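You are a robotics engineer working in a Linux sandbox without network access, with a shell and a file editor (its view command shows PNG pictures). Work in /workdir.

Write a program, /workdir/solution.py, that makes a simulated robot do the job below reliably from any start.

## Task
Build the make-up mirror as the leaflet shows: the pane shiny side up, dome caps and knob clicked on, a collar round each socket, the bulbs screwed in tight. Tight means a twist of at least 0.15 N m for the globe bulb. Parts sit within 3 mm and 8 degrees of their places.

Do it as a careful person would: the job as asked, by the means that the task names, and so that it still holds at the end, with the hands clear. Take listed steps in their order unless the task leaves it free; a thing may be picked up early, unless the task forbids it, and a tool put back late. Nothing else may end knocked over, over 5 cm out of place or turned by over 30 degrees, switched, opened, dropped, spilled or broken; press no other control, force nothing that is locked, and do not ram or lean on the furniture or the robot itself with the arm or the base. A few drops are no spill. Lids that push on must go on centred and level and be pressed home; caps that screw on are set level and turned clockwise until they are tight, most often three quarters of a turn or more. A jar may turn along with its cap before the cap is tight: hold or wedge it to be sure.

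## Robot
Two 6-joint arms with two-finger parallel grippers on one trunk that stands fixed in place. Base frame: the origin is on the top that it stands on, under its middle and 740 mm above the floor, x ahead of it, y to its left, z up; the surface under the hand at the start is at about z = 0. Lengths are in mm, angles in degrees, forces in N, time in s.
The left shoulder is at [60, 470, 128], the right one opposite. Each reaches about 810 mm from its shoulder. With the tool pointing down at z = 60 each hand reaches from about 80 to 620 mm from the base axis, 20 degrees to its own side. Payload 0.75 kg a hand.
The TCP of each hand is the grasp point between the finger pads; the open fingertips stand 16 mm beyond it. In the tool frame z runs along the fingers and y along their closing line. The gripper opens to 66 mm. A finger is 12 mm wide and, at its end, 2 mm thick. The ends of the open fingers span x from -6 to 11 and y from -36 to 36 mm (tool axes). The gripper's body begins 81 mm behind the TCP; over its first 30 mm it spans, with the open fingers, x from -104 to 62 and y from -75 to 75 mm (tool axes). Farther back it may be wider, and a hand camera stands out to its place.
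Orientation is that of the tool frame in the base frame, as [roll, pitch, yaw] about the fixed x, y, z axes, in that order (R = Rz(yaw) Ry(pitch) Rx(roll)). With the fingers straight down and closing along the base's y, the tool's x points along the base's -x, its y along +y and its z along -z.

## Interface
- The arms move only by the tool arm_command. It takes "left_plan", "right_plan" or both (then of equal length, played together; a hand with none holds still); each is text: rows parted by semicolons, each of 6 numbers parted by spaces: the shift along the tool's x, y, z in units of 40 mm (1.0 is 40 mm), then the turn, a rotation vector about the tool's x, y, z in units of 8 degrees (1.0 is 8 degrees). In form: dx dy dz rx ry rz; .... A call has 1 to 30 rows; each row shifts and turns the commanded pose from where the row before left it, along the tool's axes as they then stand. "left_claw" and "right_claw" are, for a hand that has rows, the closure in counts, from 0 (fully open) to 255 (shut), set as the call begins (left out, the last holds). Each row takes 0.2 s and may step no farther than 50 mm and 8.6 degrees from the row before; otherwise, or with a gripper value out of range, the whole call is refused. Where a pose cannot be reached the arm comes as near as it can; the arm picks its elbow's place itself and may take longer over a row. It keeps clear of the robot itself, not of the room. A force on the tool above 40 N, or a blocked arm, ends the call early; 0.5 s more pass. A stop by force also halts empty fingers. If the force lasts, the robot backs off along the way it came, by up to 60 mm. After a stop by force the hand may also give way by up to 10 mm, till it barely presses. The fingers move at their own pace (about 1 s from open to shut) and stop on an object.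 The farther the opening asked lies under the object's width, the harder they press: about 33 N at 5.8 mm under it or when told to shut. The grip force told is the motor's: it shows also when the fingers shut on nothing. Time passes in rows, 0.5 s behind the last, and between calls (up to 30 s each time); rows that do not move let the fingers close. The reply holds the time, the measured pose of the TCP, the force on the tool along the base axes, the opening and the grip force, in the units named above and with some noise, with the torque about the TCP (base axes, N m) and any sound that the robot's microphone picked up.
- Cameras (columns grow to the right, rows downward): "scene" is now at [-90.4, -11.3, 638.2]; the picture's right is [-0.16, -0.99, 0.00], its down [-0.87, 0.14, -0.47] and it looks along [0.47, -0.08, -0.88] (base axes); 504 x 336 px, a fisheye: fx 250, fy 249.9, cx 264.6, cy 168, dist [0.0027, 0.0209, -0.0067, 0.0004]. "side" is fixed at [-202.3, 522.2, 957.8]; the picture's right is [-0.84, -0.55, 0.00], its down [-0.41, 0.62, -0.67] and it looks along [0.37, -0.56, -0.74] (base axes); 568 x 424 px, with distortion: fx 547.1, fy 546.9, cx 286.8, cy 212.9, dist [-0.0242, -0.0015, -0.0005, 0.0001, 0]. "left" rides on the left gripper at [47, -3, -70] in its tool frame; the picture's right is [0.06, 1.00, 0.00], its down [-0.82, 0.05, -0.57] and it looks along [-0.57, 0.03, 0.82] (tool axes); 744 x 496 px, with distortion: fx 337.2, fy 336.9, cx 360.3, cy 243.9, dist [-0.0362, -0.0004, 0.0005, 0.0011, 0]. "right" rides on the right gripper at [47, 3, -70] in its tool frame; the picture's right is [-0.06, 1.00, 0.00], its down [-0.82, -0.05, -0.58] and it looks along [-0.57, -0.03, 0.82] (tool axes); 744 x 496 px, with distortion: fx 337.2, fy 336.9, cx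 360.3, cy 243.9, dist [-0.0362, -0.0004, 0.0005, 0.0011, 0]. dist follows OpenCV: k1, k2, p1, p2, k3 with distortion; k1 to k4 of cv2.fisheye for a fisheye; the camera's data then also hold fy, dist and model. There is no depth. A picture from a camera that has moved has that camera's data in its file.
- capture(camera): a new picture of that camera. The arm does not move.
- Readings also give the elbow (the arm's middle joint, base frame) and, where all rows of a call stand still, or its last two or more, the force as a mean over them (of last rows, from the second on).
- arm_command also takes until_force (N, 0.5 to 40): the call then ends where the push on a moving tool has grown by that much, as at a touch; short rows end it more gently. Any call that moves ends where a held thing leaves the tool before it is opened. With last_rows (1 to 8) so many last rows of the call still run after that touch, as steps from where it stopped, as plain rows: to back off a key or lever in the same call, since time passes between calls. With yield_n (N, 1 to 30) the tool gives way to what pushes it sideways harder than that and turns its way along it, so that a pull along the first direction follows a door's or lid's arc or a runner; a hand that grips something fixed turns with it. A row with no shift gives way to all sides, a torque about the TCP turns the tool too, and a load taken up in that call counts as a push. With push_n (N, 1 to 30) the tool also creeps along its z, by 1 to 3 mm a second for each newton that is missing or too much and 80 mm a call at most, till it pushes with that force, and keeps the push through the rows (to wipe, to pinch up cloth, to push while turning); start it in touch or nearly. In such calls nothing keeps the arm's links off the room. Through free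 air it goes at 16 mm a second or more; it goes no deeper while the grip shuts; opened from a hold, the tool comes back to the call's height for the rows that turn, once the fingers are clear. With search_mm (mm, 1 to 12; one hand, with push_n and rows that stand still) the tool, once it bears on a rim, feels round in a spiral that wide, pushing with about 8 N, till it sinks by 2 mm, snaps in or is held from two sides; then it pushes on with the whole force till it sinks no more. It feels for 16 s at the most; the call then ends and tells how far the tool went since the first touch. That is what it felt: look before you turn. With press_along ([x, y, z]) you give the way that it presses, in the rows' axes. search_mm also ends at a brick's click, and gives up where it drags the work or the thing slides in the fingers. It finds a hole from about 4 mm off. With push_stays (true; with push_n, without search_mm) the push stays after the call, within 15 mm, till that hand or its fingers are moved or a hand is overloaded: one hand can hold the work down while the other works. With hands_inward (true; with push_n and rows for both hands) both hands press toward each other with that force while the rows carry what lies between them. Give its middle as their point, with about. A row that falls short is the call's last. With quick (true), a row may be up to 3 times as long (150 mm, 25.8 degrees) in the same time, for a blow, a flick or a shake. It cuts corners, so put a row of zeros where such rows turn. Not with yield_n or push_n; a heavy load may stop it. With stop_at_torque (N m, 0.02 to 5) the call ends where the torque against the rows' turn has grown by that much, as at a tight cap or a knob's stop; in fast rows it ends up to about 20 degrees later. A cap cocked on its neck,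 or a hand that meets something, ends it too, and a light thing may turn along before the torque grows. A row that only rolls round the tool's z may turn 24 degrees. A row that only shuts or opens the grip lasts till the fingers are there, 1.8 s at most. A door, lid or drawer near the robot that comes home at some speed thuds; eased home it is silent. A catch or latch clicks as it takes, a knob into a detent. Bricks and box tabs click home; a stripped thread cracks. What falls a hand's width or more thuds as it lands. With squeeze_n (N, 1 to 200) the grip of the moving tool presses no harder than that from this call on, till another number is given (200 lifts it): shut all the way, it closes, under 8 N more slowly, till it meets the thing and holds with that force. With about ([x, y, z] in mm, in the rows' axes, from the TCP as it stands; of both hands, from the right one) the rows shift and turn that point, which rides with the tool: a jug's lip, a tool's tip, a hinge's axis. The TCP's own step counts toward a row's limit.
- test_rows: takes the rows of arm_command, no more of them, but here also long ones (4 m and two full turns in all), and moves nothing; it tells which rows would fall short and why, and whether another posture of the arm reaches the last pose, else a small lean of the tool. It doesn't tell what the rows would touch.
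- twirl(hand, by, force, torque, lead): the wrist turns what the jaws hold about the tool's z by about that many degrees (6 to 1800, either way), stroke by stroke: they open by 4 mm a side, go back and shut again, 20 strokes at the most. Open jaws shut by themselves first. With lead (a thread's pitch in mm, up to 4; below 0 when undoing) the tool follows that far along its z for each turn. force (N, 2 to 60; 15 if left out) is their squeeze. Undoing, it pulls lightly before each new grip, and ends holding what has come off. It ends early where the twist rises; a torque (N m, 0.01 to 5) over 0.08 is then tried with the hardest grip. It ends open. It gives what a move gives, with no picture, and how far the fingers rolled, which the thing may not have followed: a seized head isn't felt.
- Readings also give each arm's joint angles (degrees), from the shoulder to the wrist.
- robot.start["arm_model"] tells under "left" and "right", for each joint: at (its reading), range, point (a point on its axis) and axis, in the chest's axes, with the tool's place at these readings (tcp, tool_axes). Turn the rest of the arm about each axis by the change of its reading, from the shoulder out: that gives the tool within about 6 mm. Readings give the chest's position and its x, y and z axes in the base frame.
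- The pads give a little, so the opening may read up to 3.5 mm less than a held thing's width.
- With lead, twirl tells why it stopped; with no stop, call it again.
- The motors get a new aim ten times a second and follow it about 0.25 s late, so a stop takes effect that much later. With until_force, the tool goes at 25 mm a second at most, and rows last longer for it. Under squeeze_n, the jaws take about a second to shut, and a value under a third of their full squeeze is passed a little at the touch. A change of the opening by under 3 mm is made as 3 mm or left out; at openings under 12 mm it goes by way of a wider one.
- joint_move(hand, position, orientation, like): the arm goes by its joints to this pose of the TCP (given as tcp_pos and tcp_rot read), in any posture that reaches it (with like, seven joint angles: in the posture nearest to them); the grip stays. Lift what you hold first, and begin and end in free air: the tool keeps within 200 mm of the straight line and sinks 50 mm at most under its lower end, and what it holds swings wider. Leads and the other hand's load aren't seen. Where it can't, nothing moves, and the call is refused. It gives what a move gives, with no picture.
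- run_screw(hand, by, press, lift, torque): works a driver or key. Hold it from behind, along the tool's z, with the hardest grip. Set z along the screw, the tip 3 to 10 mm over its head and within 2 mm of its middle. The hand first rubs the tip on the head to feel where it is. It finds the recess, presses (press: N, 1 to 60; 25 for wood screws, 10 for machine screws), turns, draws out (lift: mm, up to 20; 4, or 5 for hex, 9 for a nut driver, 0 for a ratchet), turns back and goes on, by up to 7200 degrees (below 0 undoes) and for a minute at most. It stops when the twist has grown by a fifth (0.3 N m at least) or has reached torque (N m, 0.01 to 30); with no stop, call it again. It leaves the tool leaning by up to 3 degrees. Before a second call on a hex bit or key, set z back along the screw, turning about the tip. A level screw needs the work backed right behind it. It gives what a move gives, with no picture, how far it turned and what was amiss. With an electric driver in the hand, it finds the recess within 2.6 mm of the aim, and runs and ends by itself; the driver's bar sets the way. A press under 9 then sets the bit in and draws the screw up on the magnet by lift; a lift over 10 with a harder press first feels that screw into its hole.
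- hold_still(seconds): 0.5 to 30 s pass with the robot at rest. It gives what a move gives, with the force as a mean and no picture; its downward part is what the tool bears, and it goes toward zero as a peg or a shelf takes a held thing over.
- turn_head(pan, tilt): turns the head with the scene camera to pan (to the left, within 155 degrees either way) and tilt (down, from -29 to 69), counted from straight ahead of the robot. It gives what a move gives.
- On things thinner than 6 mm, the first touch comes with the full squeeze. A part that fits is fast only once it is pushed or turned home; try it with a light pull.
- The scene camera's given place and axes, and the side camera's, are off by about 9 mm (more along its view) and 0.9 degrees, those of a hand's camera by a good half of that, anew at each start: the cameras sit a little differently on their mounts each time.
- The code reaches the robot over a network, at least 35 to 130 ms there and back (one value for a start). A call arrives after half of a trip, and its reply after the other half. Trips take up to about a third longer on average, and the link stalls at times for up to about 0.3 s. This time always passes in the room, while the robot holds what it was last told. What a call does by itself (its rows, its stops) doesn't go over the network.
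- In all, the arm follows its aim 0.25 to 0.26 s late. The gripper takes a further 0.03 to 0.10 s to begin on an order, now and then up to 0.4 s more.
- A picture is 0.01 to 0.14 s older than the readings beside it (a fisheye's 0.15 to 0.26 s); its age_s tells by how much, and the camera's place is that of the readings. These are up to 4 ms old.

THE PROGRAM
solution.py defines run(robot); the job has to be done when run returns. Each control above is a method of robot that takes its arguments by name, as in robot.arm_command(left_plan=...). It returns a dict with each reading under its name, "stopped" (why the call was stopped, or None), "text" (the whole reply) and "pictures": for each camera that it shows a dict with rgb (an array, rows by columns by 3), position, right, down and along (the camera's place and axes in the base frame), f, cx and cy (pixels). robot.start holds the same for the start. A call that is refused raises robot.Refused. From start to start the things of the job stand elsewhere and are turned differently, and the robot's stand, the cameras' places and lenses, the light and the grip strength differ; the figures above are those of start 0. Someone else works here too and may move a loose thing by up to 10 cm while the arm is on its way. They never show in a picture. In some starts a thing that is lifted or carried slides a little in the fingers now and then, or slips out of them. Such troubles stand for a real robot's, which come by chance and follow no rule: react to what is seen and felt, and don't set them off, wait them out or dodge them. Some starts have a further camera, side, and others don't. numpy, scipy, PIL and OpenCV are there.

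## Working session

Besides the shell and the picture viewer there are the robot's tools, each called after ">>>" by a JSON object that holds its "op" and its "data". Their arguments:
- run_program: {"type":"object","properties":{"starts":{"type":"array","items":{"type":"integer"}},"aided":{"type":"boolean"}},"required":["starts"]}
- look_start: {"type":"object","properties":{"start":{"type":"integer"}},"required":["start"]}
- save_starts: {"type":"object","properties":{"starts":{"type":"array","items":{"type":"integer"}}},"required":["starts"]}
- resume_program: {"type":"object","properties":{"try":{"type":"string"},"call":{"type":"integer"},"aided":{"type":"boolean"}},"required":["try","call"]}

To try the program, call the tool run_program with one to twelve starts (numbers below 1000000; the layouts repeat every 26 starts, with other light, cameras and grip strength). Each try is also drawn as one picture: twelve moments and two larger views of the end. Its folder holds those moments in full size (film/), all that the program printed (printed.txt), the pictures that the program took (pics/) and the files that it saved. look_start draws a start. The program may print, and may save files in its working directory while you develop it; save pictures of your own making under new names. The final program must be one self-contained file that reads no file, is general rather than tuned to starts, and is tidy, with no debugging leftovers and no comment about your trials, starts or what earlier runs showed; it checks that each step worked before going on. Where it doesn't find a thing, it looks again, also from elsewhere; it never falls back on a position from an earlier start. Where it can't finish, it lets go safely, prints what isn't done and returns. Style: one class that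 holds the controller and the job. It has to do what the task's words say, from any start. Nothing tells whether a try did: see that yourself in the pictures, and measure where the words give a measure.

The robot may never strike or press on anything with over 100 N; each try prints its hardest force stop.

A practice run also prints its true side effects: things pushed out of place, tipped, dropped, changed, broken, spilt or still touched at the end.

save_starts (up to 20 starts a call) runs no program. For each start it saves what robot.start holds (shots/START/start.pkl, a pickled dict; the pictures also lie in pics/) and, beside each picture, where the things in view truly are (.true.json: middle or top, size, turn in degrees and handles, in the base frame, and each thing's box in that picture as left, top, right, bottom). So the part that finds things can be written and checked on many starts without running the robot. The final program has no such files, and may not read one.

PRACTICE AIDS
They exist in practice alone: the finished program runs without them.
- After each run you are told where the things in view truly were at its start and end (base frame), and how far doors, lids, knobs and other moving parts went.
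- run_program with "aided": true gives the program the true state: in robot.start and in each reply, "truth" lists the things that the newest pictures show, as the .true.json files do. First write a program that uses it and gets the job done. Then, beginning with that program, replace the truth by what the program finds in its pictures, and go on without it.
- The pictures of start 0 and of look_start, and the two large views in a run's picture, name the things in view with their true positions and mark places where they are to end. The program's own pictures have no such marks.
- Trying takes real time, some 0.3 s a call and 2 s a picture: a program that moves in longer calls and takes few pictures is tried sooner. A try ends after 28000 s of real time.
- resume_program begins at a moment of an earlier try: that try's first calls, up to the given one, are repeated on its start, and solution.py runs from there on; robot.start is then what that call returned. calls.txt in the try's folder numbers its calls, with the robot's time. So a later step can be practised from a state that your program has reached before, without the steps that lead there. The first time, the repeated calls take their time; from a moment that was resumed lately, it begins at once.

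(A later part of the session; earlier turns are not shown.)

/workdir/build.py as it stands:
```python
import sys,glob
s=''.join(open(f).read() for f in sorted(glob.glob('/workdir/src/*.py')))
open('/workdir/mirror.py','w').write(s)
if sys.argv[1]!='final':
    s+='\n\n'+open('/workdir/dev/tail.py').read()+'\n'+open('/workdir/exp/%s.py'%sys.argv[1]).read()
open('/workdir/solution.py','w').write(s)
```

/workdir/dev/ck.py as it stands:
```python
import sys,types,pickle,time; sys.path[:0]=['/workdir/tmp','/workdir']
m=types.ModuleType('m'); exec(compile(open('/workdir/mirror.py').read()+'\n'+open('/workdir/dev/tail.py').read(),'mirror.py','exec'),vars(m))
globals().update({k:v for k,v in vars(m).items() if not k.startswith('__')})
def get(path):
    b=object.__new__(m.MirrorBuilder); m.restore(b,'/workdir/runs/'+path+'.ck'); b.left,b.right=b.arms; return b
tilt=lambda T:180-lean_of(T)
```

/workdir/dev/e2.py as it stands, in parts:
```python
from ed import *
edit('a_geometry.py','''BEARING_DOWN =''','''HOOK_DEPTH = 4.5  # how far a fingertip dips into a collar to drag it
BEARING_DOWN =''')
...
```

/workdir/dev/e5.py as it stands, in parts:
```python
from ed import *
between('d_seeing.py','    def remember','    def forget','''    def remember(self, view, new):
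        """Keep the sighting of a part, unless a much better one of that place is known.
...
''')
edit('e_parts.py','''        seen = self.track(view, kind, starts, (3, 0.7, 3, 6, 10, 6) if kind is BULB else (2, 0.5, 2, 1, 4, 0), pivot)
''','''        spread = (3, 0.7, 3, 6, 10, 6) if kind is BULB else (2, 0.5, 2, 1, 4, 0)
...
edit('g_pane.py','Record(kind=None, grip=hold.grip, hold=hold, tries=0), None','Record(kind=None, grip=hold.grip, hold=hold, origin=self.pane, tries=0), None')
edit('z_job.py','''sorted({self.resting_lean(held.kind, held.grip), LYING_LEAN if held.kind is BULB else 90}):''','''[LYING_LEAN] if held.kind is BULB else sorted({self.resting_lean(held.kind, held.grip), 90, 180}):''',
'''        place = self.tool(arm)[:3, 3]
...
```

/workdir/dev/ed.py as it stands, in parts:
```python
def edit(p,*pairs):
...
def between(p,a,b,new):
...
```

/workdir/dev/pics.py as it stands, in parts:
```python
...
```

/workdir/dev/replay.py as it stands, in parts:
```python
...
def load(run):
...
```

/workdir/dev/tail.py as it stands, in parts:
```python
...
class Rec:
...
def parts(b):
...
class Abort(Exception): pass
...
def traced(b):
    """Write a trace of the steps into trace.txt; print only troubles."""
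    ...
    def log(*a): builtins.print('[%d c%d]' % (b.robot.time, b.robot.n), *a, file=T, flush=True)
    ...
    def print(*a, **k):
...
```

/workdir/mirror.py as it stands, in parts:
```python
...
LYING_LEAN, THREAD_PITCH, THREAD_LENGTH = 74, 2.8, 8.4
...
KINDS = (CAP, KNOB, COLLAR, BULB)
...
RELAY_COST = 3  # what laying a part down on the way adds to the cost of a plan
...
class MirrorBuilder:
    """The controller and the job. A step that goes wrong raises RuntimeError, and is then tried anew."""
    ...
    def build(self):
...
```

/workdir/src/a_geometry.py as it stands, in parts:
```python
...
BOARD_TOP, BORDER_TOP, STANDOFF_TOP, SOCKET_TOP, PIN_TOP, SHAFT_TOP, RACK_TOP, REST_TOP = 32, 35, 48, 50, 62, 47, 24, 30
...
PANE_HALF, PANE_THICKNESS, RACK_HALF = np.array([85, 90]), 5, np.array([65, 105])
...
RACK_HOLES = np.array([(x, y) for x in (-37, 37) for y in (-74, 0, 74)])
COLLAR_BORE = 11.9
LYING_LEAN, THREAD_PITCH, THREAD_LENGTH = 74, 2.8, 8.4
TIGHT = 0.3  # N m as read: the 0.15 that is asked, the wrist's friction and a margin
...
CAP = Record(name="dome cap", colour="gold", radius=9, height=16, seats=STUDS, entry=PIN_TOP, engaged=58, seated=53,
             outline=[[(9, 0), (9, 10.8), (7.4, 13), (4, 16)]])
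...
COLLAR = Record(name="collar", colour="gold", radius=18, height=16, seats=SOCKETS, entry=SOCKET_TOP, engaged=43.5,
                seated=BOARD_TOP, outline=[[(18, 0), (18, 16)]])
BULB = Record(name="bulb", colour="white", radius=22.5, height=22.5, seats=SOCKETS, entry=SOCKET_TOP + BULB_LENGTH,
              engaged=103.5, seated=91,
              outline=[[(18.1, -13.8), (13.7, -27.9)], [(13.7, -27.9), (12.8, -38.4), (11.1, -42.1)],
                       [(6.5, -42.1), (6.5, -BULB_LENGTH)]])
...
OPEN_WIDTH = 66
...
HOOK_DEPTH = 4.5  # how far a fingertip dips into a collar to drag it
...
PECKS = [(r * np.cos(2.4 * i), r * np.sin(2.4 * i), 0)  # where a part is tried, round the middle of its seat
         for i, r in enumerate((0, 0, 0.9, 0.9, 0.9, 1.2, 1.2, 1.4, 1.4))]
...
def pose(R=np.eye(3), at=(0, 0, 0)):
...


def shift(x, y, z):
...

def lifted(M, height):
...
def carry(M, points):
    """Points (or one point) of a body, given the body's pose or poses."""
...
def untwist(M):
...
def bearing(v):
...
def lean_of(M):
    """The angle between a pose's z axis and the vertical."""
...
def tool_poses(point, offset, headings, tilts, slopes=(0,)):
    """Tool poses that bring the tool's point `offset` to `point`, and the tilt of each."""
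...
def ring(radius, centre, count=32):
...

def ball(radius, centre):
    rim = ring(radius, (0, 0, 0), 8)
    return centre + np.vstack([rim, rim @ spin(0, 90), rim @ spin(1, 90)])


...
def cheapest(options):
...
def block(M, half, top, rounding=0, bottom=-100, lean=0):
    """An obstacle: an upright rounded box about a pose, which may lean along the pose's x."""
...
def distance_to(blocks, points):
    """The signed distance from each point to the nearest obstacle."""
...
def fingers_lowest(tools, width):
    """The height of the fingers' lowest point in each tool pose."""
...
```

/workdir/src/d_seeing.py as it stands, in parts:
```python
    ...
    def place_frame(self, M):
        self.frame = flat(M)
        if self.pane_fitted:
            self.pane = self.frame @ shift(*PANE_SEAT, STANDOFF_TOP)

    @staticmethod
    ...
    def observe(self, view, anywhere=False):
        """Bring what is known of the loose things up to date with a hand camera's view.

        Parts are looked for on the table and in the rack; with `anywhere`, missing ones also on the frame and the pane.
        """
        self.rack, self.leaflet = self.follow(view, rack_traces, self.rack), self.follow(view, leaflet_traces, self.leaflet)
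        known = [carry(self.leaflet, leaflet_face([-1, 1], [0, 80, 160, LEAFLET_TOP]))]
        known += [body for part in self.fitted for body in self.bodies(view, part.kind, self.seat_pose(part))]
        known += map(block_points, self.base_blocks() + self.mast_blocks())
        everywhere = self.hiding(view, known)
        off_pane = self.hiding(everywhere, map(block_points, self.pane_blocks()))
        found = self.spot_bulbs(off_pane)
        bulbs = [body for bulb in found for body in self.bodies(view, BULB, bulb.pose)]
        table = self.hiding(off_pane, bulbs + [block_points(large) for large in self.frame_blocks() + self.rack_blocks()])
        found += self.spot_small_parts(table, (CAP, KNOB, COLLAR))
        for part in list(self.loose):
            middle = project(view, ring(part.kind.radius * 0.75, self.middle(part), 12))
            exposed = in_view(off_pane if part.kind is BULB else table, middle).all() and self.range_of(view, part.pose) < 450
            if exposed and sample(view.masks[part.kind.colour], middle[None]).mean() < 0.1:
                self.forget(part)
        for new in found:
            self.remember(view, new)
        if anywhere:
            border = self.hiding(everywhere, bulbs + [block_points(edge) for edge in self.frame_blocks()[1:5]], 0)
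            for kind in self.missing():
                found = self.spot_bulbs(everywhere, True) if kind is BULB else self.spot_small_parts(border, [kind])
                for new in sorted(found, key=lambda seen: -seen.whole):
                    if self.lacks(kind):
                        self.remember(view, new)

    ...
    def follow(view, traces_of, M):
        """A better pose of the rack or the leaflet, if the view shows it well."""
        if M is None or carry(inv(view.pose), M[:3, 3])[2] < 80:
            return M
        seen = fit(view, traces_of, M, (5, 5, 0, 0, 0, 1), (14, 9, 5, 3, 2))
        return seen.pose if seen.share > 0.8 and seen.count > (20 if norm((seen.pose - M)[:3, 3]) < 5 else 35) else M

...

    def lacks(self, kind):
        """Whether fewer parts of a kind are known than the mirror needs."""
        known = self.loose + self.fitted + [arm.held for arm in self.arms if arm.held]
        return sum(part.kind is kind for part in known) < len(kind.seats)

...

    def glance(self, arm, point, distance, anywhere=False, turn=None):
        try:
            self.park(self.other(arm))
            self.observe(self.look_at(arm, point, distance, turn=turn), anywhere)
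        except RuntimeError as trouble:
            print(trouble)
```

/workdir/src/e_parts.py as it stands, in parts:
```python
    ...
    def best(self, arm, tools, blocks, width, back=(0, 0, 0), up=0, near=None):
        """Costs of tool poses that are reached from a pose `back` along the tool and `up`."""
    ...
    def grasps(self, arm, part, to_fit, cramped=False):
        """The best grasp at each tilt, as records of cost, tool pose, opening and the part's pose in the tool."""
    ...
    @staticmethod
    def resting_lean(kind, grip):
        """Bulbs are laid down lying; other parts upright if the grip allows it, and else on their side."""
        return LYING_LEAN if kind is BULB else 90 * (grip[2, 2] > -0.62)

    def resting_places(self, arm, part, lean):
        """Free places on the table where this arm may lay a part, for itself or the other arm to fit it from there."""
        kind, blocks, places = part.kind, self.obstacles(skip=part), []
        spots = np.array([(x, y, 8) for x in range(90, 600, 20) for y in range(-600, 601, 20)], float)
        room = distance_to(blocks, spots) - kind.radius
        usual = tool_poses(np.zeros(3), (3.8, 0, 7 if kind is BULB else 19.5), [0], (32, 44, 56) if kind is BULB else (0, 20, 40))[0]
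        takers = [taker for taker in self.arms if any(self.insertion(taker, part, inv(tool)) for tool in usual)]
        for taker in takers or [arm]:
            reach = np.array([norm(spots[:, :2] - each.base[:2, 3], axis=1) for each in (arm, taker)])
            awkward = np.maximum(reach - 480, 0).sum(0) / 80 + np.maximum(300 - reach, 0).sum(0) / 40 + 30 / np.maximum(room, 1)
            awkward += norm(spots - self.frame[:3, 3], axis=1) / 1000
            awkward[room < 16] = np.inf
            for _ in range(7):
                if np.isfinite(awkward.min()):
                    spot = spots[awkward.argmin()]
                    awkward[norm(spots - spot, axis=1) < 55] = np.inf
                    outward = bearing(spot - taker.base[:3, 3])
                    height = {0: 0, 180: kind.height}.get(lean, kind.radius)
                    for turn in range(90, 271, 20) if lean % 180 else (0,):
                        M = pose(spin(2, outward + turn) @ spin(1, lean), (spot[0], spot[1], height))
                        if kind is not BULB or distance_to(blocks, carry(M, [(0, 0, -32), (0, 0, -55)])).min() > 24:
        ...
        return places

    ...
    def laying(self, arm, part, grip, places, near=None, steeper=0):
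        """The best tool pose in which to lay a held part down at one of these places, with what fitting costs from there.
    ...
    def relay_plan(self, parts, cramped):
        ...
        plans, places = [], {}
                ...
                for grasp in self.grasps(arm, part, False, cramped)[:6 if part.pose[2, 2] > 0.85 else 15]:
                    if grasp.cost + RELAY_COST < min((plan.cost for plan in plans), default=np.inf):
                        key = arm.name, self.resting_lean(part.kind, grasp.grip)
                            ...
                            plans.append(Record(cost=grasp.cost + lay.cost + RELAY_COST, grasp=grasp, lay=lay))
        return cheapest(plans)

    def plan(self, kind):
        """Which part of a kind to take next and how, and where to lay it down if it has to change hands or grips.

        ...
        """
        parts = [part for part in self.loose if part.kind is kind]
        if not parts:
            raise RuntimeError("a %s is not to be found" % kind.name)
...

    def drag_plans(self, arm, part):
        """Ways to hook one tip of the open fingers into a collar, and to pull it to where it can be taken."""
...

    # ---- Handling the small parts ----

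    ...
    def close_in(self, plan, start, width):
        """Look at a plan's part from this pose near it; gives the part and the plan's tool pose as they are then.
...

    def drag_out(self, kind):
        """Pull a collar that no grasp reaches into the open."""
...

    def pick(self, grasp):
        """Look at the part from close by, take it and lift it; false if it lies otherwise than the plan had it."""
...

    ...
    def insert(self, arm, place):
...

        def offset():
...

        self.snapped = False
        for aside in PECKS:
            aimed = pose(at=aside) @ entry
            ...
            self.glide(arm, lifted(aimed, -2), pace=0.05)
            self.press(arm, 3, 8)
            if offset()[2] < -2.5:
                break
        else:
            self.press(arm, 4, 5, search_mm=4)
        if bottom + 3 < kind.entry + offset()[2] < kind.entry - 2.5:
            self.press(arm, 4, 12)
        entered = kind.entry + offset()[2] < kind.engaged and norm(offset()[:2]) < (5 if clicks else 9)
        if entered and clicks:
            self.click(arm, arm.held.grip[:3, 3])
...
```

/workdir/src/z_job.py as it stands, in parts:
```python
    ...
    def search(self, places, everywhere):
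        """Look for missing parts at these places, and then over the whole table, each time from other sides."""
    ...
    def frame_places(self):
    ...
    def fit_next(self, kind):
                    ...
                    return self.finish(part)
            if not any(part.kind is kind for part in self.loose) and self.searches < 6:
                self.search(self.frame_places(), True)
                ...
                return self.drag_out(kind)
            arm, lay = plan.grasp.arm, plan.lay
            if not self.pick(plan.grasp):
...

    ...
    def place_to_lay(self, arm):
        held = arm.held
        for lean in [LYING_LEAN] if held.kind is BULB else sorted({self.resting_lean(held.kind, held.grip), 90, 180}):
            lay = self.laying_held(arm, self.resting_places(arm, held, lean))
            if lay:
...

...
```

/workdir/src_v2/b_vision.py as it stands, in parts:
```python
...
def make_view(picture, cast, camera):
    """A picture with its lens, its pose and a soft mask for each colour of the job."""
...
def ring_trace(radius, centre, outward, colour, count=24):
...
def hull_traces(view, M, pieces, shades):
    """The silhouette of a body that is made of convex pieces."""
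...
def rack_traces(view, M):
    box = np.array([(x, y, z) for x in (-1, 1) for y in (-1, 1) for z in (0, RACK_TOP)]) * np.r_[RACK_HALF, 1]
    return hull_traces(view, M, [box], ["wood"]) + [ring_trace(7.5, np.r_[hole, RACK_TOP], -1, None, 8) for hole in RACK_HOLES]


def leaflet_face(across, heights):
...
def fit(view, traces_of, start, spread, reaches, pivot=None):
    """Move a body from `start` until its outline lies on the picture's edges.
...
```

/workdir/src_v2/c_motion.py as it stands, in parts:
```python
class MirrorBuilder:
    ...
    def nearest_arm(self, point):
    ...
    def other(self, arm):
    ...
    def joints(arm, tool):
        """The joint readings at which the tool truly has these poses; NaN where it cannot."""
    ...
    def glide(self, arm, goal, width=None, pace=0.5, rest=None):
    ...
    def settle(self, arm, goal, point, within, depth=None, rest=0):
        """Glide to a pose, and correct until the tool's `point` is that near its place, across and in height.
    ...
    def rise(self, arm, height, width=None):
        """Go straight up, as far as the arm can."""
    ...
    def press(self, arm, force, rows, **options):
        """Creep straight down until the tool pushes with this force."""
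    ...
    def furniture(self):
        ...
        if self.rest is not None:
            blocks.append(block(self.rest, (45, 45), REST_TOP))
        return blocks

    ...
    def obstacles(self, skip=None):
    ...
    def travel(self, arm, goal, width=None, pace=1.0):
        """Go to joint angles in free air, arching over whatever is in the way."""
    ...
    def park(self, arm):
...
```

```bash
cd /workdir; cat dev/ed.py; cat dev/mc.py; ls runs | tail -32; df -h /workdir | tail -1
```

```text
def edit(p,*pairs):
    p='/workdir/src/'+p if '/' not in p else p
    s=open(p).read()
    for a,b in zip(pairs[::2],pairs[1::2]):
        assert s.count(a)==1,(p,a,s.count(a)); s=s.replace(a,b)
    open(p,'w').write(s)
def between(p,a,b,new):
    p='/workdir/src/'+p if '/' not in p else p
    s=open(p).read(); assert s.count(a)==1,(a,s.count(a)); i=s.index(a); j=s.index(b,i+1) if b else len(s)
    open(p,'w').write(s[:i]+new+s[j:])
"""mc.py N seed [kinds]: planner coverage for dropped parts"""
from p2 import *
import collections
def dropped(b,part,rng,way):
    kind=part.kind; p=part.pose[:3,3].copy(); d=rng.uniform(0,360); u=spin(2,d)[:,0]; far=rng.uniform(0,130)
    blocks=b.obstacles(skip=part)
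    def at(s):
        c=p+u*s
        if kind is BULB: return pose(spin(2,d+yaw)@spin(1,LYING_LEAN),(c[0],c[1],22.5))
        if way=='up': return pose(at=(c[0],c[1],0))
        if way=='top': return pose(spin(1,180),(c[0],c[1],kind.height))
        return pose(spin(2,d+90+yaw/9)@spin(1,90),(c[0],c[1],kind.radius))@shift(0,0,-kind.height/2)
    def free(M):
        if kind is BULB: return (distance_to(blocks,carry(M,[(0,0,0),(0,0,-32),(0,0,-52)]))>(22.5,14,8)).all()
        c=carry(M,(0,0,kind.height/2)); return distance_to(blocks,c[None])[0]>kind.radius+.3 and c[0]>-60 and abs(c[1])<760
    for _ in range(50):
        yaw=rng.uniform(-180,180)
        if free(at(0)): break
    else: return None
    s=0
    while s<(far if way=='side' or kind is BULB else far/2) and free(at(s+1)): s+=1
    return at(s)
def cases(N,seed,kinds):
    rng=np.random.default_rng(seed); W={}
    for i in range(N):
        L=int(rng.integers(26)); 
        if L not in W: W[L]=layout(L)
        w=W[L]; b=object.__new__(m.MirrorBuilder); vars(b).update(vars(w)); b.pane_fitted=True; b.place_frame(b.frame)
        kind=kinds[i%len(kinds)]; k=[j for j,x in enumerate(KINDS) if x is kind][0]
        b.fitted=[Record(kind=x,seat=s,height=x.seated,done=True,tries=0) for x in KINDS[:k] for s in range(len(x.seats))]
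        mine=[p for p in w.loose if p.kind is kind and p.pose[2,3]<30 and not (L==18 and p.pose[0,3]<0)]
        if not mine: continue
        old=mine[rng.integers(len(mine))]
        b.loose=[p for p in w.loose if any(p.kind is x for x in KINDS[k+1:])]+[old]
        way=rng.choice(['side','side','up','top'] if kind is not COLLAR else ['up','up','side']) if kind is not BULB else 'lie'
        M=dropped(b,old,rng,way)
        if M is None: continue
        b.loose[-1]=Record(kind=kind,pose=M,doubt=500)
        for a in b.arms: a.q=a.home.copy()
        yield i,L,b,kind,str(way),M
def solvable(b,kind):
    for n in range(5):
        try: p=b.plan(kind)
        except RuntimeError: return False
        if p is None: return False
        if not p.lay: return True
        b.loose[-1]=Record(kind=kind,pose=p.lay.place.pose,doubt=500)
    return False
if __name__=='__main__':
    kinds=[k for k in KINDS if len(sys.argv)<4 or k.name[0] in sys.argv[3]]
    n=collections.Counter(); bad=collections.defaultdict(list); t=time.time()
    for i,L,b,kind,way,M in cases(int(sys.argv[1]),int(sys.argv[2]),kinds):
        n[kind.name,way]+=1
        part=b.loose[-1]; room=distance_to(b.obstacles(skip=part),b.middle(part)[None])[0]-kind.radius
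        if not solvable(b,kind): bad[kind.name,way].append('%d:L%d(%.0f,%.0f)r%.0f'%(i,L,*M[:2,3],room))
    for k in sorted(n): print(k,len(bad[k]),'/',n[k],' '.join(bad[k][:14]))
    print(time.time()-t)
022_start68
022_start69
022_start71
022_start72
022_start73
022_start74
023_start75
023_start76
023_start77
023_start78
023_start79
023_start80
023_start81
023_start82
023_start83
023_start84
023_start85
023_start86
025_start18
025_start44
026_start27
026_start29
026_start32
026_start35
026_start40
026_start45
027_start33
027_start35
027_start38
027_start45
027_start48
027_start50
/dev/vda        252G  7.7G   74G  10% /
```

```bash
cd /workdir; cp -r src src_v3; cd dev; cat > e6.py <<'EOF'
from ed import *
edit('a_geometry.py',
'''COLLAR_BORE = 11.9
''','''REST_PIECES = [(-40, (6, 55), REST_TOP), (40, (6, 55), REST_TOP), (0, (34, 30), 5)]  # middle along x, half sizes, top
COLLAR_BORE = 11.9
''',
'''def ball(radius, centre):''','''def box(half, bottom, top):
    return np.array([(x * half[0], y * half[1], z) for x in (-1, 1) for y in (-1, 1) for z in (bottom, top)], float)


def ball(radius, centre):''')
edit('b_vision.py',
'''    box = np.array([(x, y, z) for x in (-1, 1) for y in (-1, 1) for z in (0, RACK_TOP)]) * np.r_[RACK_HALF, 1]
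    return hull_traces(view, M, [box], ["wood"]) + [ring_trace(7.5, np.r_[hole, RACK_TOP], -1, None, 8) for hole in RACK_HOLES]
''','''    holes = [ring_trace(7.5, np.r_[hole, RACK_TOP], -1, None, 8) for hole in RACK_HOLES]
    return hull_traces(view, M, [box(RACK_HALF, 0, RACK_TOP)], ["wood"]) + holes


def rest_traces(view, M):
    """The pane's rest, whose pose is that of its top."""
    return hull_traces(view, M, [box(half, 0, top) + (x, 0, -REST_TOP) for x, half, top in REST_PIECES], ["wood"] * 3)
''')
edit('c_motion.py',
'''            blocks.append(block(self.rest, (45, 45), REST_TOP))
''','''            blocks += [block(self.rest @ shift(x, 0, 0), half, top) for x, half, top in REST_PIECES]
''')
edit('d_seeing.py',
'''        known = [carry(self.leaflet, leaflet_face([-1, 1], [0, 80''','''        if self.pane_fitted:
            self.rest = self.follow(view, rest_traces, self.rest)
        known = [carry(self.leaflet, leaflet_face([-1, 1], [0, 80''',
'''A better pose of the rack or the leaflet, if''','''A better pose of the rack, the rest or the leaflet, if''')
between('e_parts.py','    def drag_plans(self, arm, part):','    # ---- Handling the small','''    def hooks(self, arm, part):
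        """Tool poses with one tip of the open fingers in an upright collar."""
        blocks, hooks = self.obstacles(skip=part), []
        mouth = carry(part.pose, (0, 0, COLLAR.height - HOOK_DEPTH))
        for side, short, (x, tilts) in itertools.product((-1, 1), (0, 5), ((8.8, range(65)), (-1, range(-52, 0, 2)))):
            tip = np.array([x, side * (OPEN_WIDTH / 2 + 7), 15.5 + short])
            tools, tilts = tool_poses(mouth, tip, range(0, 360, 2), tilts)
            cost = self.best(arm, tools, blocks, OPEN_WIDTH, up=30) + abs(tilts) / 12 + short
            hooks += [Record(arm=arm, tip=tip, tool=tools[i], width=OPEN_WIDTH, slack=8, cost=cost[i])
                      for i in np.argsort(cost)[:3] if cost[i] < np.inf]
        return hooks

    def shoves(self, arm, part, direction):
        """Tool poses with the fingertips low behind a part, best side by side and a little apart."""
        kind, middle, tip, shoves = part.kind, self.middle(part), np.array([3.8, 0, 13.5]), []
        for width, slack in itertools.product((kind.radius, 0), (7, 14, 45)):
            behind = middle - (kind.radius + 5 + slack) * direction
            tools, tilts = tool_poses(behind, tip, bearing(direction) + np.arange(0, 360, 30), range(-56, 57, 8))
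            tools[:, 2, 3] += middle[2] - kind.radius * 0.7 - fingers_lowest(tools, width)
            cost = self.best(arm, tools, self.obstacles(), width, up=40) + abs(tilts) / 25 + slack / 20
            cost += 4 * abs(tools[:, :3, 1] @ direction) if width else 3
            cost[tools[:, :3, 2] @ direction < -0.4] = np.inf
            shoves += [Record(arm=arm, tip=tip, tool=tools[i], width=width, slack=slack, cost=cost[i])
                       for i in np.argsort(cost)[:5] if cost[i] < np.inf]
        return shoves

    def drag_plans(self, part, length):
        """Ways to pull or push a part this far, to where it can be taken."""
        kind, blocks, plans = part.kind, self.obstacles(skip=part), []
        hooks = [hook for arm in self.arms if kind is COLLAR and lean_of(part.pose) < 15 for hook in self.hooks(arm, part)]
        for direction in ring(1, (0, 0, 0), 12) @ self.frame[:3, :3].T:
            way = np.outer(np.linspace(0.2, 1, 5), direction)
            moved = Record(kind=kind, pose=pose(at=length * direction) @ part.pose)
            free = distance_to(blocks, self.middle(part) + length * way).min() > kind.radius
            grasp = cheapest(grasp for arm in self.arms if free for grasp in self.grasps(arm, moved, False))
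            starts = hooks + [shove for arm in self.arms for shove in self.shoves(arm, part, direction)] if grasp else []
            for start in starts:
                plan = Record(**vars(start), part=part, moved=moved, way=(length + start.slack) * direction)
                tools = pose(at=(length + start.slack) * way) @ start.tool
                plan.cost += self.best(start.arm, tools, blocks, start.width, up=30).max() + grasp.cost
                plan.cost += 6 * max(direction @ -start.tool[:3, 2], 0)  # a tip that is drawn backward may ride up
                plans.append(plan)
        return plans

''')
between('e_parts.py','    def drag_out(self, kind):','    def pick(self, grasp):','''    def drag_out(self, parts):
        """Pull or push one of these parts, which no grasp reaches, into the open."""
        for length in 47, 100, 160:
            plan = cheapest(plan for part in parts for plan in self.drag_plans(part, length))
            if plan:
                break
        else:
            raise RuntimeError("no way is found to take a %s and fit it" % parts[0].kind.name)
        arm, part, tool, hooked = plan.arm, plan.part, plan.tool, plan.width == OPEN_WIDTH
        if hooked:
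            part, tool = self.close_in(plan, lifted(tool, 30), plan.width)
        else:
            self.park(self.other(arm))
            self.travel(arm, self.joints(arm, lifted(tool, 40)), plan.width)
        if tool is not None:
            self.settle(arm, lifted(tool, 12), plan.tip, 2, 3)
            self.settle(arm, lifted(tool, 2), plan.tip, 2, 1.5)
            if hooked:
                self.press(arm, 1.5, 6)
            self.glide(arm, pose(at=plan.way) @ self.tool(arm), pace=0.15)
            self.rise(arm, 40)
            part.pose, part.doubt = plan.moved.pose, 1000
            self.glance(arm, self.middle(part), 260)

''')
edit('e_parts.py',
'''            self.press(arm, 3, 8)
            if offset()[2] < -2.5:
                break
        else:
            self.press(arm, 4, 5, search_mm=4)
        if bottom + 3 < kind.entry + offset()[2] < kind.entry - 2.5:
            self.press(arm, 4, 12)
        entered = kind.entry + offset()[2] < kind.engaged and norm(offset()[:2]) < (5 if clicks else 9)
''','''            if sinks(3, 8):
                break
        else:
            sinks(4, 5, search_mm=4)
        entered = kind.entry + offset()[2] < kind.engaged and norm(offset()[:2]) < (5 if clicks else 9)
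''',
'''        self.snapped = False
        for aside in PECKS:''','''        def sinks(force, rows, **options):
            self.press(arm, force, rows, **options)
            if bottom + 3 < kind.entry + offset()[2] < kind.entry - 2.5:
                self.press(arm, 4, 12)
            return kind.entry + offset()[2] < kind.engaged

        self.snapped = False
        for aside in PECKS:''',
'''        parts = [part for part in self.loose if part.kind is kind]
        if not parts:''','''        parts = self.lying_about(kind)
        if not parts:''')
edit('d_seeing.py','''    def lacks(self, kind):''','''    def lying_about(self, kind):
        return [part for part in self.loose if part.kind is kind]

    def lacks(self, kind):''',
'''    def glance(self, arm, point, distance,''','''    def look_closer(self, parts):
        for part in parts:
            self.glance(self.nearest_arm(part.pose[:3, 3]), self.middle(part), 220)

    def glance(self, arm, point, distance,''')
between('z_job.py','            if not any(part.kind is kind for part in self.loose) and','            arm, lay = plan.grasp.arm','''            if not self.lying_about(kind) and self.searches < 6:
                self.search(self.frame_places(), True)
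            self.look_closer([part for part in self.lying_about(kind)
                              if kind is not BULB and lean_of(part.pose) > 30 and part.doubt > 280])
            plan = self.plan(kind)
            if plan is None:
                self.look_closer(self.lying_about(kind))
                plan = self.plan(kind)
            if plan is None:
                return self.drag_out(self.lying_about(kind))
''')
edit('mc.py' if 0 else '/workdir/dev/mc.py','''        if p is None: return False
''','''        if p is None:
            t=time.time()
            for l in 47,100,160:
                p=cheapest(b.drag_plans(b.loose[-1],l))
                if p: break
            print('drag',kind.name,b.loose[-1].pose[:3,3].round(),p and (l,p.width,p.slack,round(p.cost,1),p.way.round(),round(tilt(p.tool))),round(time.time()-t,1),flush=True)
            if p is None: return False
            b.loose[-1]=Record(kind=kind,pose=p.moved.pose,doubt=500); continue
''')
EOF
python e6.py; cd ..; python build.py full; cd dev; cat > d22.py <<'EOF'
from ck import *
for run in '027_start38','027_start50','027_start35':
    import glob; f=sorted(glob.glob('/workdir/runs/%s/*.ck'%run)); b=get(run+'/'+('abort' if 'abort' in f[0] else f[-1].split('/')[-1][:-3]))
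    kind=BULB if run[-2:]=='35' else CAP
    if run[-2:]=='38':
        rest,V=pickle.load(open('/workdir/tmp/rest_027_start38.pkl','rb')); v=Record(**V[1]); w=make_view(dict(rgb=(v.image-6).clip(0,255),f=1,fy=1,cx=0,cy=0,dist=[0],model=''),b.casts['left'],v.pose); v.masks=w.masks
        s=fit(v,rest_traces,b.rest,(5,5,0,0,0,1),(14,9,5,3,2)); print(s.count,s.share,untwist(inv(b.rest)@s.pose)); b.rest=b.follow(v,rest_traces,b.rest)
    t=time.time(); p=b.plan(kind); print(run,parts(b)[-80:],p and p.cost)
    if p is None:
        for l in 47,100,160:
            p=cheapest(b.drag_plans(b.lying_about(kind)[0],l))
            print(l,p and (p.arm.name,p.width,p.slack,round(p.cost,1),p.way.round(),round(tilt(p.tool))),round(time.time()-t,1))
EOF
OMP_NUM_THREADS=1 python d22.py
```

```text
122 0.9312977099236641 [-6.51 -3.64  0.    0.    0.    0.02]
027_start38 8,-187,-1) coll(314,-115,-1) coll(319,-174,-1) dome(492,429,-0) knob(341,392,-1) 3.0748648433497356
027_start50 oll(90,-1,-1) coll(80,-123,-1) coll(198,-138,-0) dome(70,351,0) knob(263,436,-0) None
47 None 0.4
100 None 0.7
160 None 0.8
027_start35 bulb(521,-118,24|71) None
47 None 0.2
100 None 0.2
160 None 0.2
```

```bash
cd /workdir/dev; cat > d23.py <<'EOF'
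from ck import *
import glob
for run in '027_start50','027_start35':
    f=sorted(glob.glob('/workdir/runs/%s/*.ck'%run)); b=get(run+'/'+('abort' if 'abort' in f[0] else f[-1].split('/')[-1][:-3]))
    kind=BULB if run[-2:]=='35' else CAP; part=b.lying_about(kind)[0]; blocks=b.obstacles(skip=part)
    print(part.pose[:3,3],part.pose[:3,2],part.doubt,b.leaflet[:3,3],b.frame[:3,3],b.rack[:3,3],b.left.base[:3,3])
    for length in 47,100,160:
      for d in ring(1,(0,0,0),12)@b.frame[:3,:3].T:
        way = np.outer(np.linspace(0.2, 1, 5), d); moved = Record(kind=kind, pose=pose(at=length * d) @ part.pose)
        free = distance_to(blocks, b.middle(part) + length * way)-kind.radius
        if free.min()<-5: continue
        g=[len(b.grasps(a,moved,False)) for a in b.arms]; s=[len(b.shoves(a,part,d)) for a in b.arms]
        print(length,round(bearing(d)),free,g,s)
EOF
OMP_NUM_THREADS=1 python d23.py
```

```text
[ 69.94 351.29   0.01] [0. 0. 1.] 668.3954154604121 [543.02 113.98   0.  ] [316.54 157.29   0.  ] [ 426.2  -173.42    0.  ] [ 54.18 466.17 127.87]
47 -96 [ 8.09 17.26 26.47 35.69 44.94] [9, 0] [0, 0]
47 -66 [ 8.02 17.13 26.28 35.46 44.67] [9, 0] [0, 0]
47 -36 [ 5.68 12.74 20.09 27.67 35.45] [7, 0] [0, 0]
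47 -6 [ 1.6   4.91  8.84 13.33 18.32] [3, 0] [0, 0]
47 174 [-2.97 -4.15 -4.55 -4.16 -3.  ] [0, 0] [14, 0]
47 -156 [ 1.87  5.44  9.61 14.32 19.52] [3, 0] [0, 0]
47 -126 [ 5.88 13.11 20.61 28.33 36.23] [8, 0] [0, 0]
100 -96 [18.44 38.05 57.76 77.52 97.33] [9, 0] [0, 0]
100 -66 [18.3  37.81 57.44 77.14 77.39] [10, 0] [0, 0]
100 -36 [13.67 29.64 46.49 58.11 40.79] [10, 0] [0, 0]
100 -6 [ 5.38 14.55 25.96 39.1  27.39] [5, 0] [0, 0]
100 174 [-4.24 -3.94 -0.15  6.78 16.38] [0, 0] [14, 0]
100 -156 [ 5.94 15.61 27.41 40.87 55.61] [2, 0] [0, 0]
100 -126 [14.05 30.33 47.43 65.11 83.24] [7, 0] [0, 0]
160 -96 [ 30.19  61.7   93.36 125.11 127.39] [9, 0] [0, 0]
160 -66 [29.99 61.37 79.39 63.39 47.39] [10, 0] [0, 0]
160 174 [-4.48  0.99 14.28 33.31 56.2 ] [0, 0] [14, 0]
160 -156 [ 11.46  29.99  52.58  77.82 104.82] [0, 0] [0, 0]
160 -126 [ 23.7   50.92  79.59 109.15 139.29] [4, 0] [0, 0]
[ 520.71 -117.82   24.12] [-0.07 -0.94  0.33] 504.40511966467307 [ 546.42 -108.91    0.  ] [357.7  -24.66   0.  ] [ 447.1  -365.31    0.  ] [ 66.37 466.24 128.58]
47 -88 [ 1.45  0.44 -0.56 -1.57 -2.57] [0, 0] [0, 9]
47 92 [3.46 4.47 5.48 6.45 6.45] [0, 0] [0, 5]
100 92 [4.6  6.45 6.45 6.45 6.45] [0, 0] [0, 5]
160 92 [5.88 6.45 6.45 6.45 6.45] [0, 0] [0, 5]
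```

```bash
cd /workdir/dev; sed -i 's/free.min()<-5/free.min()<-12/; s/for run in .027_start50.,.027_start35.:/for run in ["027_start35"]:/' d23.py; OMP_NUM_THREADS=1 python d23.py; OMP_NUM_THREADS=1 python pics.py 027_start35:590 027_start35:594
```

```text
[ 520.71 -117.82   24.12] [-0.07 -0.94  0.33] 504.40511966467307 [ 546.42 -108.91    0.  ] [357.7  -24.66   0.  ] [ 447.1  -365.31    0.  ] [ 66.37 466.24 128.58]
47 -88 [ 1.45  0.44 -0.56 -1.57 -2.57] [0, 0] [0, 9]
47 92 [3.46 4.47 5.48 6.45 6.45] [0, 0] [0, 5]
100 -88 [ 0.32 -1.83 -3.97 -6.11 -8.25] [0, 0] [0, 9]
100 92 [4.6  6.45 6.45 6.45 6.45] [0, 0] [0, 5]
160 92 [5.88 6.45 6.45 6.45 6.45] [0, 0] [0, 5]
```

View /workdir/tmp/a.png

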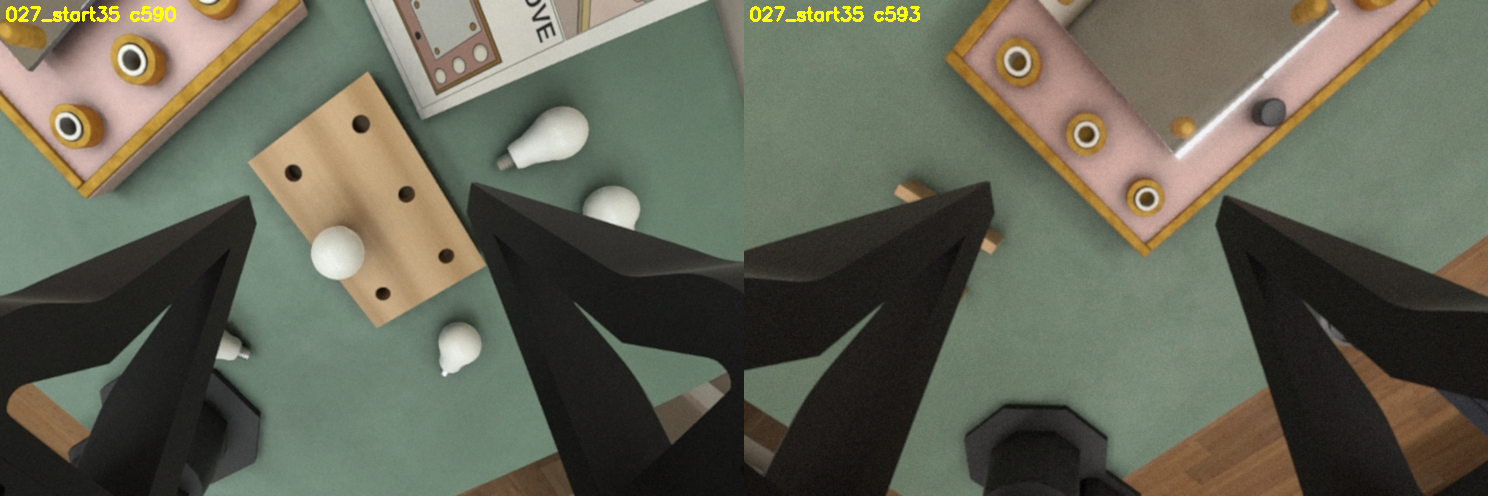

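```bash
cd /workdir/dev; python - <<'EOF'
from ed import *
edit('e_parts.py','''            free = distance_to(blocks, self.middle(part) + length * way).min() > kind.radius
            grasp = cheapest(grasp for arm in self.arms if free for grasp in self.grasps(arm, moved, False))
            starts = hooks + [shove for arm in self.arms for shove in self.shoves(arm, part, direction)] if grasp else []
''','''            free = distance_to(blocks, self.middle(part) + length * way).min() > 0.6 * kind.radius
            grasp = cheapest(grasp for arm in self.arms if free for grasp in self.grasps(arm, moved, False, True))
            starts = hooks + [shove for arm in self.arms for shove in self.shoves(arm, part, direction)] if grasp else []
''')
EOF
cd ..; python build.py full; cd dev; export OMP_NUM_THREADS=1; (timeout 560 python mc.py 260 11 dk > ../tmp/mc1.txt 2>&1 &) ; timeout 560 python mc.py 200 12 cb > ../tmp/mc2.txt 2>&1; sleep 5; cat ../tmp/mc1.txt ../tmp/mc2.txt
```

```text
drag dome cap [ 72. 350.   0.] None 1.2
drag dome cap [196.  86.  16.] (47, 0, 14, np.float64(20.9), array([-2., 61.,  0.]), 8) 1.2
drag dome cap [195. 133.  16.] (47, 0, 14, np.float64(19.4), array([  2., -61.,   0.]), 16) 1.1
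drag dome cap [196.  86.  16.] (47, 0, 14, np.float64(20.9), array([-2., 61.,  0.]), 8) 1.1
drag dome cap [195. 133.  16.] (47, 0, 14, np.float64(19.4), array([  2., -61.,   0.]), 16) 1.1
drag dome cap [196.  86.  16.] (47, 0, 14, np.float64(20.9), array([-2., 61.,  0.]), 8) 1.2
drag knob [173. 302.  18.] (47, 0, 14, np.float64(16.6), array([ -1., -61.,   0.]), 0) 0.8
drag knob [172. 255.  18.] (47, 0, 14, np.float64(14.7), array([ -1., -61.,   0.]), 8) 0.9
drag knob [171. 208.  18.] (47, 0, 14, np.float64(15.4), array([ -1., -61.,   0.]), 16) 0.9
drag knob [170. 161.  18.] (47, 0, 14, np.float64(16.3), array([ 1., 61.,  0.]), 8) 0.9
drag knob [171. 208.  18.] (47, 0, 14, np.float64(15.4), array([ -1., -61.,   0.]), 16) 0.9
drag dome cap [189. 509.   9.] None 1.3
drag dome cap [177. 143.   9.] (100, 0, 14, np.float64(16.0), array([  1., 114.,   0.]), 8) 1.3
drag dome cap [192.  35.  16.] (47, 9, 7, np.float64(9.6), array([  2., -54.,   0.]), 16) 1.8
drag dome cap [194. -12.  16.] (47, 9, 7, np.float64(9.5), array([-2., 54.,  0.]), 16) 1.8
drag dome cap [192.  35.  16.] (47, 9, 7, np.float64(9.6), array([  2., -54.,   0.]), 16) 1.9
drag dome cap [194. -12.  16.] (47, 9, 7, np.float64(9.5), array([-2., 54.,  0.]), 16) 1.8
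drag dome cap [192.  35.  16.] (47, 9, 7, np.float64(9.6), array([  2., -54.,   0.]), 16) 1.8
drag bulb [ 157. -369.   22.] (47, 0, 45, np.float64(11.0), array([-49.,  78.,   0.]), 40) 0.5
('bulb', 'lie') 0 / 98 
('collar', 'side') 0 / 31 
('collar', 'up') 0 / 69 
176.0913107395172
```

```bash
cd /workdir/dev; cat ../tmp/mc1.txt | tail -8; python - <<'EOF'
from ed import *
between('e_parts.py','    def resting_lean(kind, grip):','    def resting_places(','''    def resting_leans(kind, grip):
        """How a part can be laid down from a grip, best first: bulbs lying, others upright, on their side or their top."""
        if kind is BULB:
            return [LYING_LEAN]
        return [0, 90] if grip[2, 2] < -0.62 else [90, 180] if grip[2, 2] > 0.62 else [90]

''')
between('e_parts.py','''                    if grasp.cost + RELAY_COST < min(''','''        return cheapest(plans)

    def plan(''','''                    for lean in self.resting_leans(part.kind, grasp.grip)[:1 + cramped]:
                        if grasp.cost + RELAY_COST < min((plan.cost for plan in plans), default=np.inf):
                            key = arm.name, lean
                            places[key] = places.get(key) or self.resting_places(arm, part, lean)
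                            lay = self.laying(arm, part, grasp.grip, places[key], self.joints(arm, grasp.tool))
                            if lay:
                                plans.append(Record(cost=grasp.cost + lay.cost + RELAY_COST, grasp=grasp, lay=lay))
''')
edit('z_job.py','''        for lean in [LYING_LEAN] if held.kind is BULB else sorted({self.resting_lean(held.kind, held.grip), 90, 180}):
''','''        for lean in self.resting_leans(held.kind, held.grip):
''')
edit('e_parts.py','''[90, 180] if grip[2, 2] > 0.62 else [90]''','''[90, 180]''')
EOF
cd ..; python build.py full; cd dev; export OMP_NUM_THREADS=1; pkill -f mc.py; (timeout 570 python mc.py 170 11 dk > ../tmp/mc1.txt 2>&1 &) ; timeout 570 python mc.py 170 13 dk > ../tmp/mc2.txt 2>&1; sleep 5; cat ../tmp/mc1.txt ../tmp/mc2.txt
```

```text
drag knob [171. 208.  18.] (47, 0, 14, np.float64(15.4), array([ -1., -61.,   0.]), 16) 0.9
drag dome cap [189. 509.   9.] None 1.3
drag dome cap [177. 143.   9.] (100, 0, 14, np.float64(16.0), array([  1., 114.,   0.]), 8) 1.3
drag dome cap [192.  35.  16.] (47, 9, 7, np.float64(9.6), array([  2., -54.,   0.]), 16) 1.8
drag dome cap [194. -12.  16.] (47, 9, 7, np.float64(9.5), array([-2., 54.,  0.]), 16) 1.8
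drag dome cap [192.  35.  16.] (47, 9, 7, np.float64(9.6), array([  2., -54.,   0.]), 16) 1.9
drag dome cap [194. -12.  16.] (47, 9, 7, np.float64(9.5), array([-2., 54.,  0.]), 16) 1.8
drag dome cap [192.  35.  16.] (47, 9, 7, np.float64(9.6), array([  2., -54.,   0.]), 16) 1.8
drag dome cap [ 72. 350.   0.] None 1.3
drag dome cap [189. 509.   9.] None 1.5
drag dome cap [177. 143.   9.] (100, 0, 14, np.float64(16.0), array([  1., 114.,   0.]), 8) 1.2
drag dome cap [-24. 134.   9.] None 0.6
drag dome cap [154. 381.   9.] None 1.2
drag dome cap [113. 372.   9.] None 1.0
drag dome cap [178. 476.   9.] (47, 0, 7, np.float64(9.7), array([-0., 54.,  0.]), 40) 0.6
drag dome cap [160. 532.   9.] None 1.5
('dome cap', 'side') 4 / 41 6:L25(-24,134)r69 10:L24(154,381)r6 14:L4(113,372)r1 28:L24(160,532)r0
('dome cap', 'top') 0 / 19 
('dome cap', 'up') 0 / 25 
('knob', 'side') 0 / 45 
('knob', 'top') 0 / 15 
('knob', 'up') 0 / 19 
217.6756591796875
```

```bash
cd /workdir; cat > exp/shove.py <<'EOF'
def run(robot):
    b = MirrorBuilder(Rec(robot)); log = traced(b)
    plan, plans, budget = MirrorBuilder.plan, MirrorBuilder.drag_plans, {k.name: 2 for k in KINDS}
    def none_first(s, kind):
        if budget[kind.name]:
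            budget[kind.name] -= 1; return None
        return plan(s, kind)
    def logged(s, part, length):
        r = [p for p in plans(s, part, length) if p.width != OPEN_WIDTH]; p = cheapest(r)
        if p: log('drag plan', part.kind.name, part.pose[:3, 3], p.arm.name, p.width, p.slack, p.way, p.cost, 180 - lean_of(p.tool))
        return r
    MirrorBuilder.plan, MirrorBuilder.drag_plans = none_first, logged
    try: b.build()
    except Abort: pass
    except Exception: traceback.print_exc()
EOF
cat tmp/mc1.txt | tail -8; python build.py shove
```

```text
drag dome cap [ 72. 350.   0.] None 1.3
drag dome cap [189. 509.   9.] None 1.5
drag dome cap [177. 143.   9.] (100, 0, 14, np.float64(16.0), array([  1., 114.,   0.]), 8) 1.2
```

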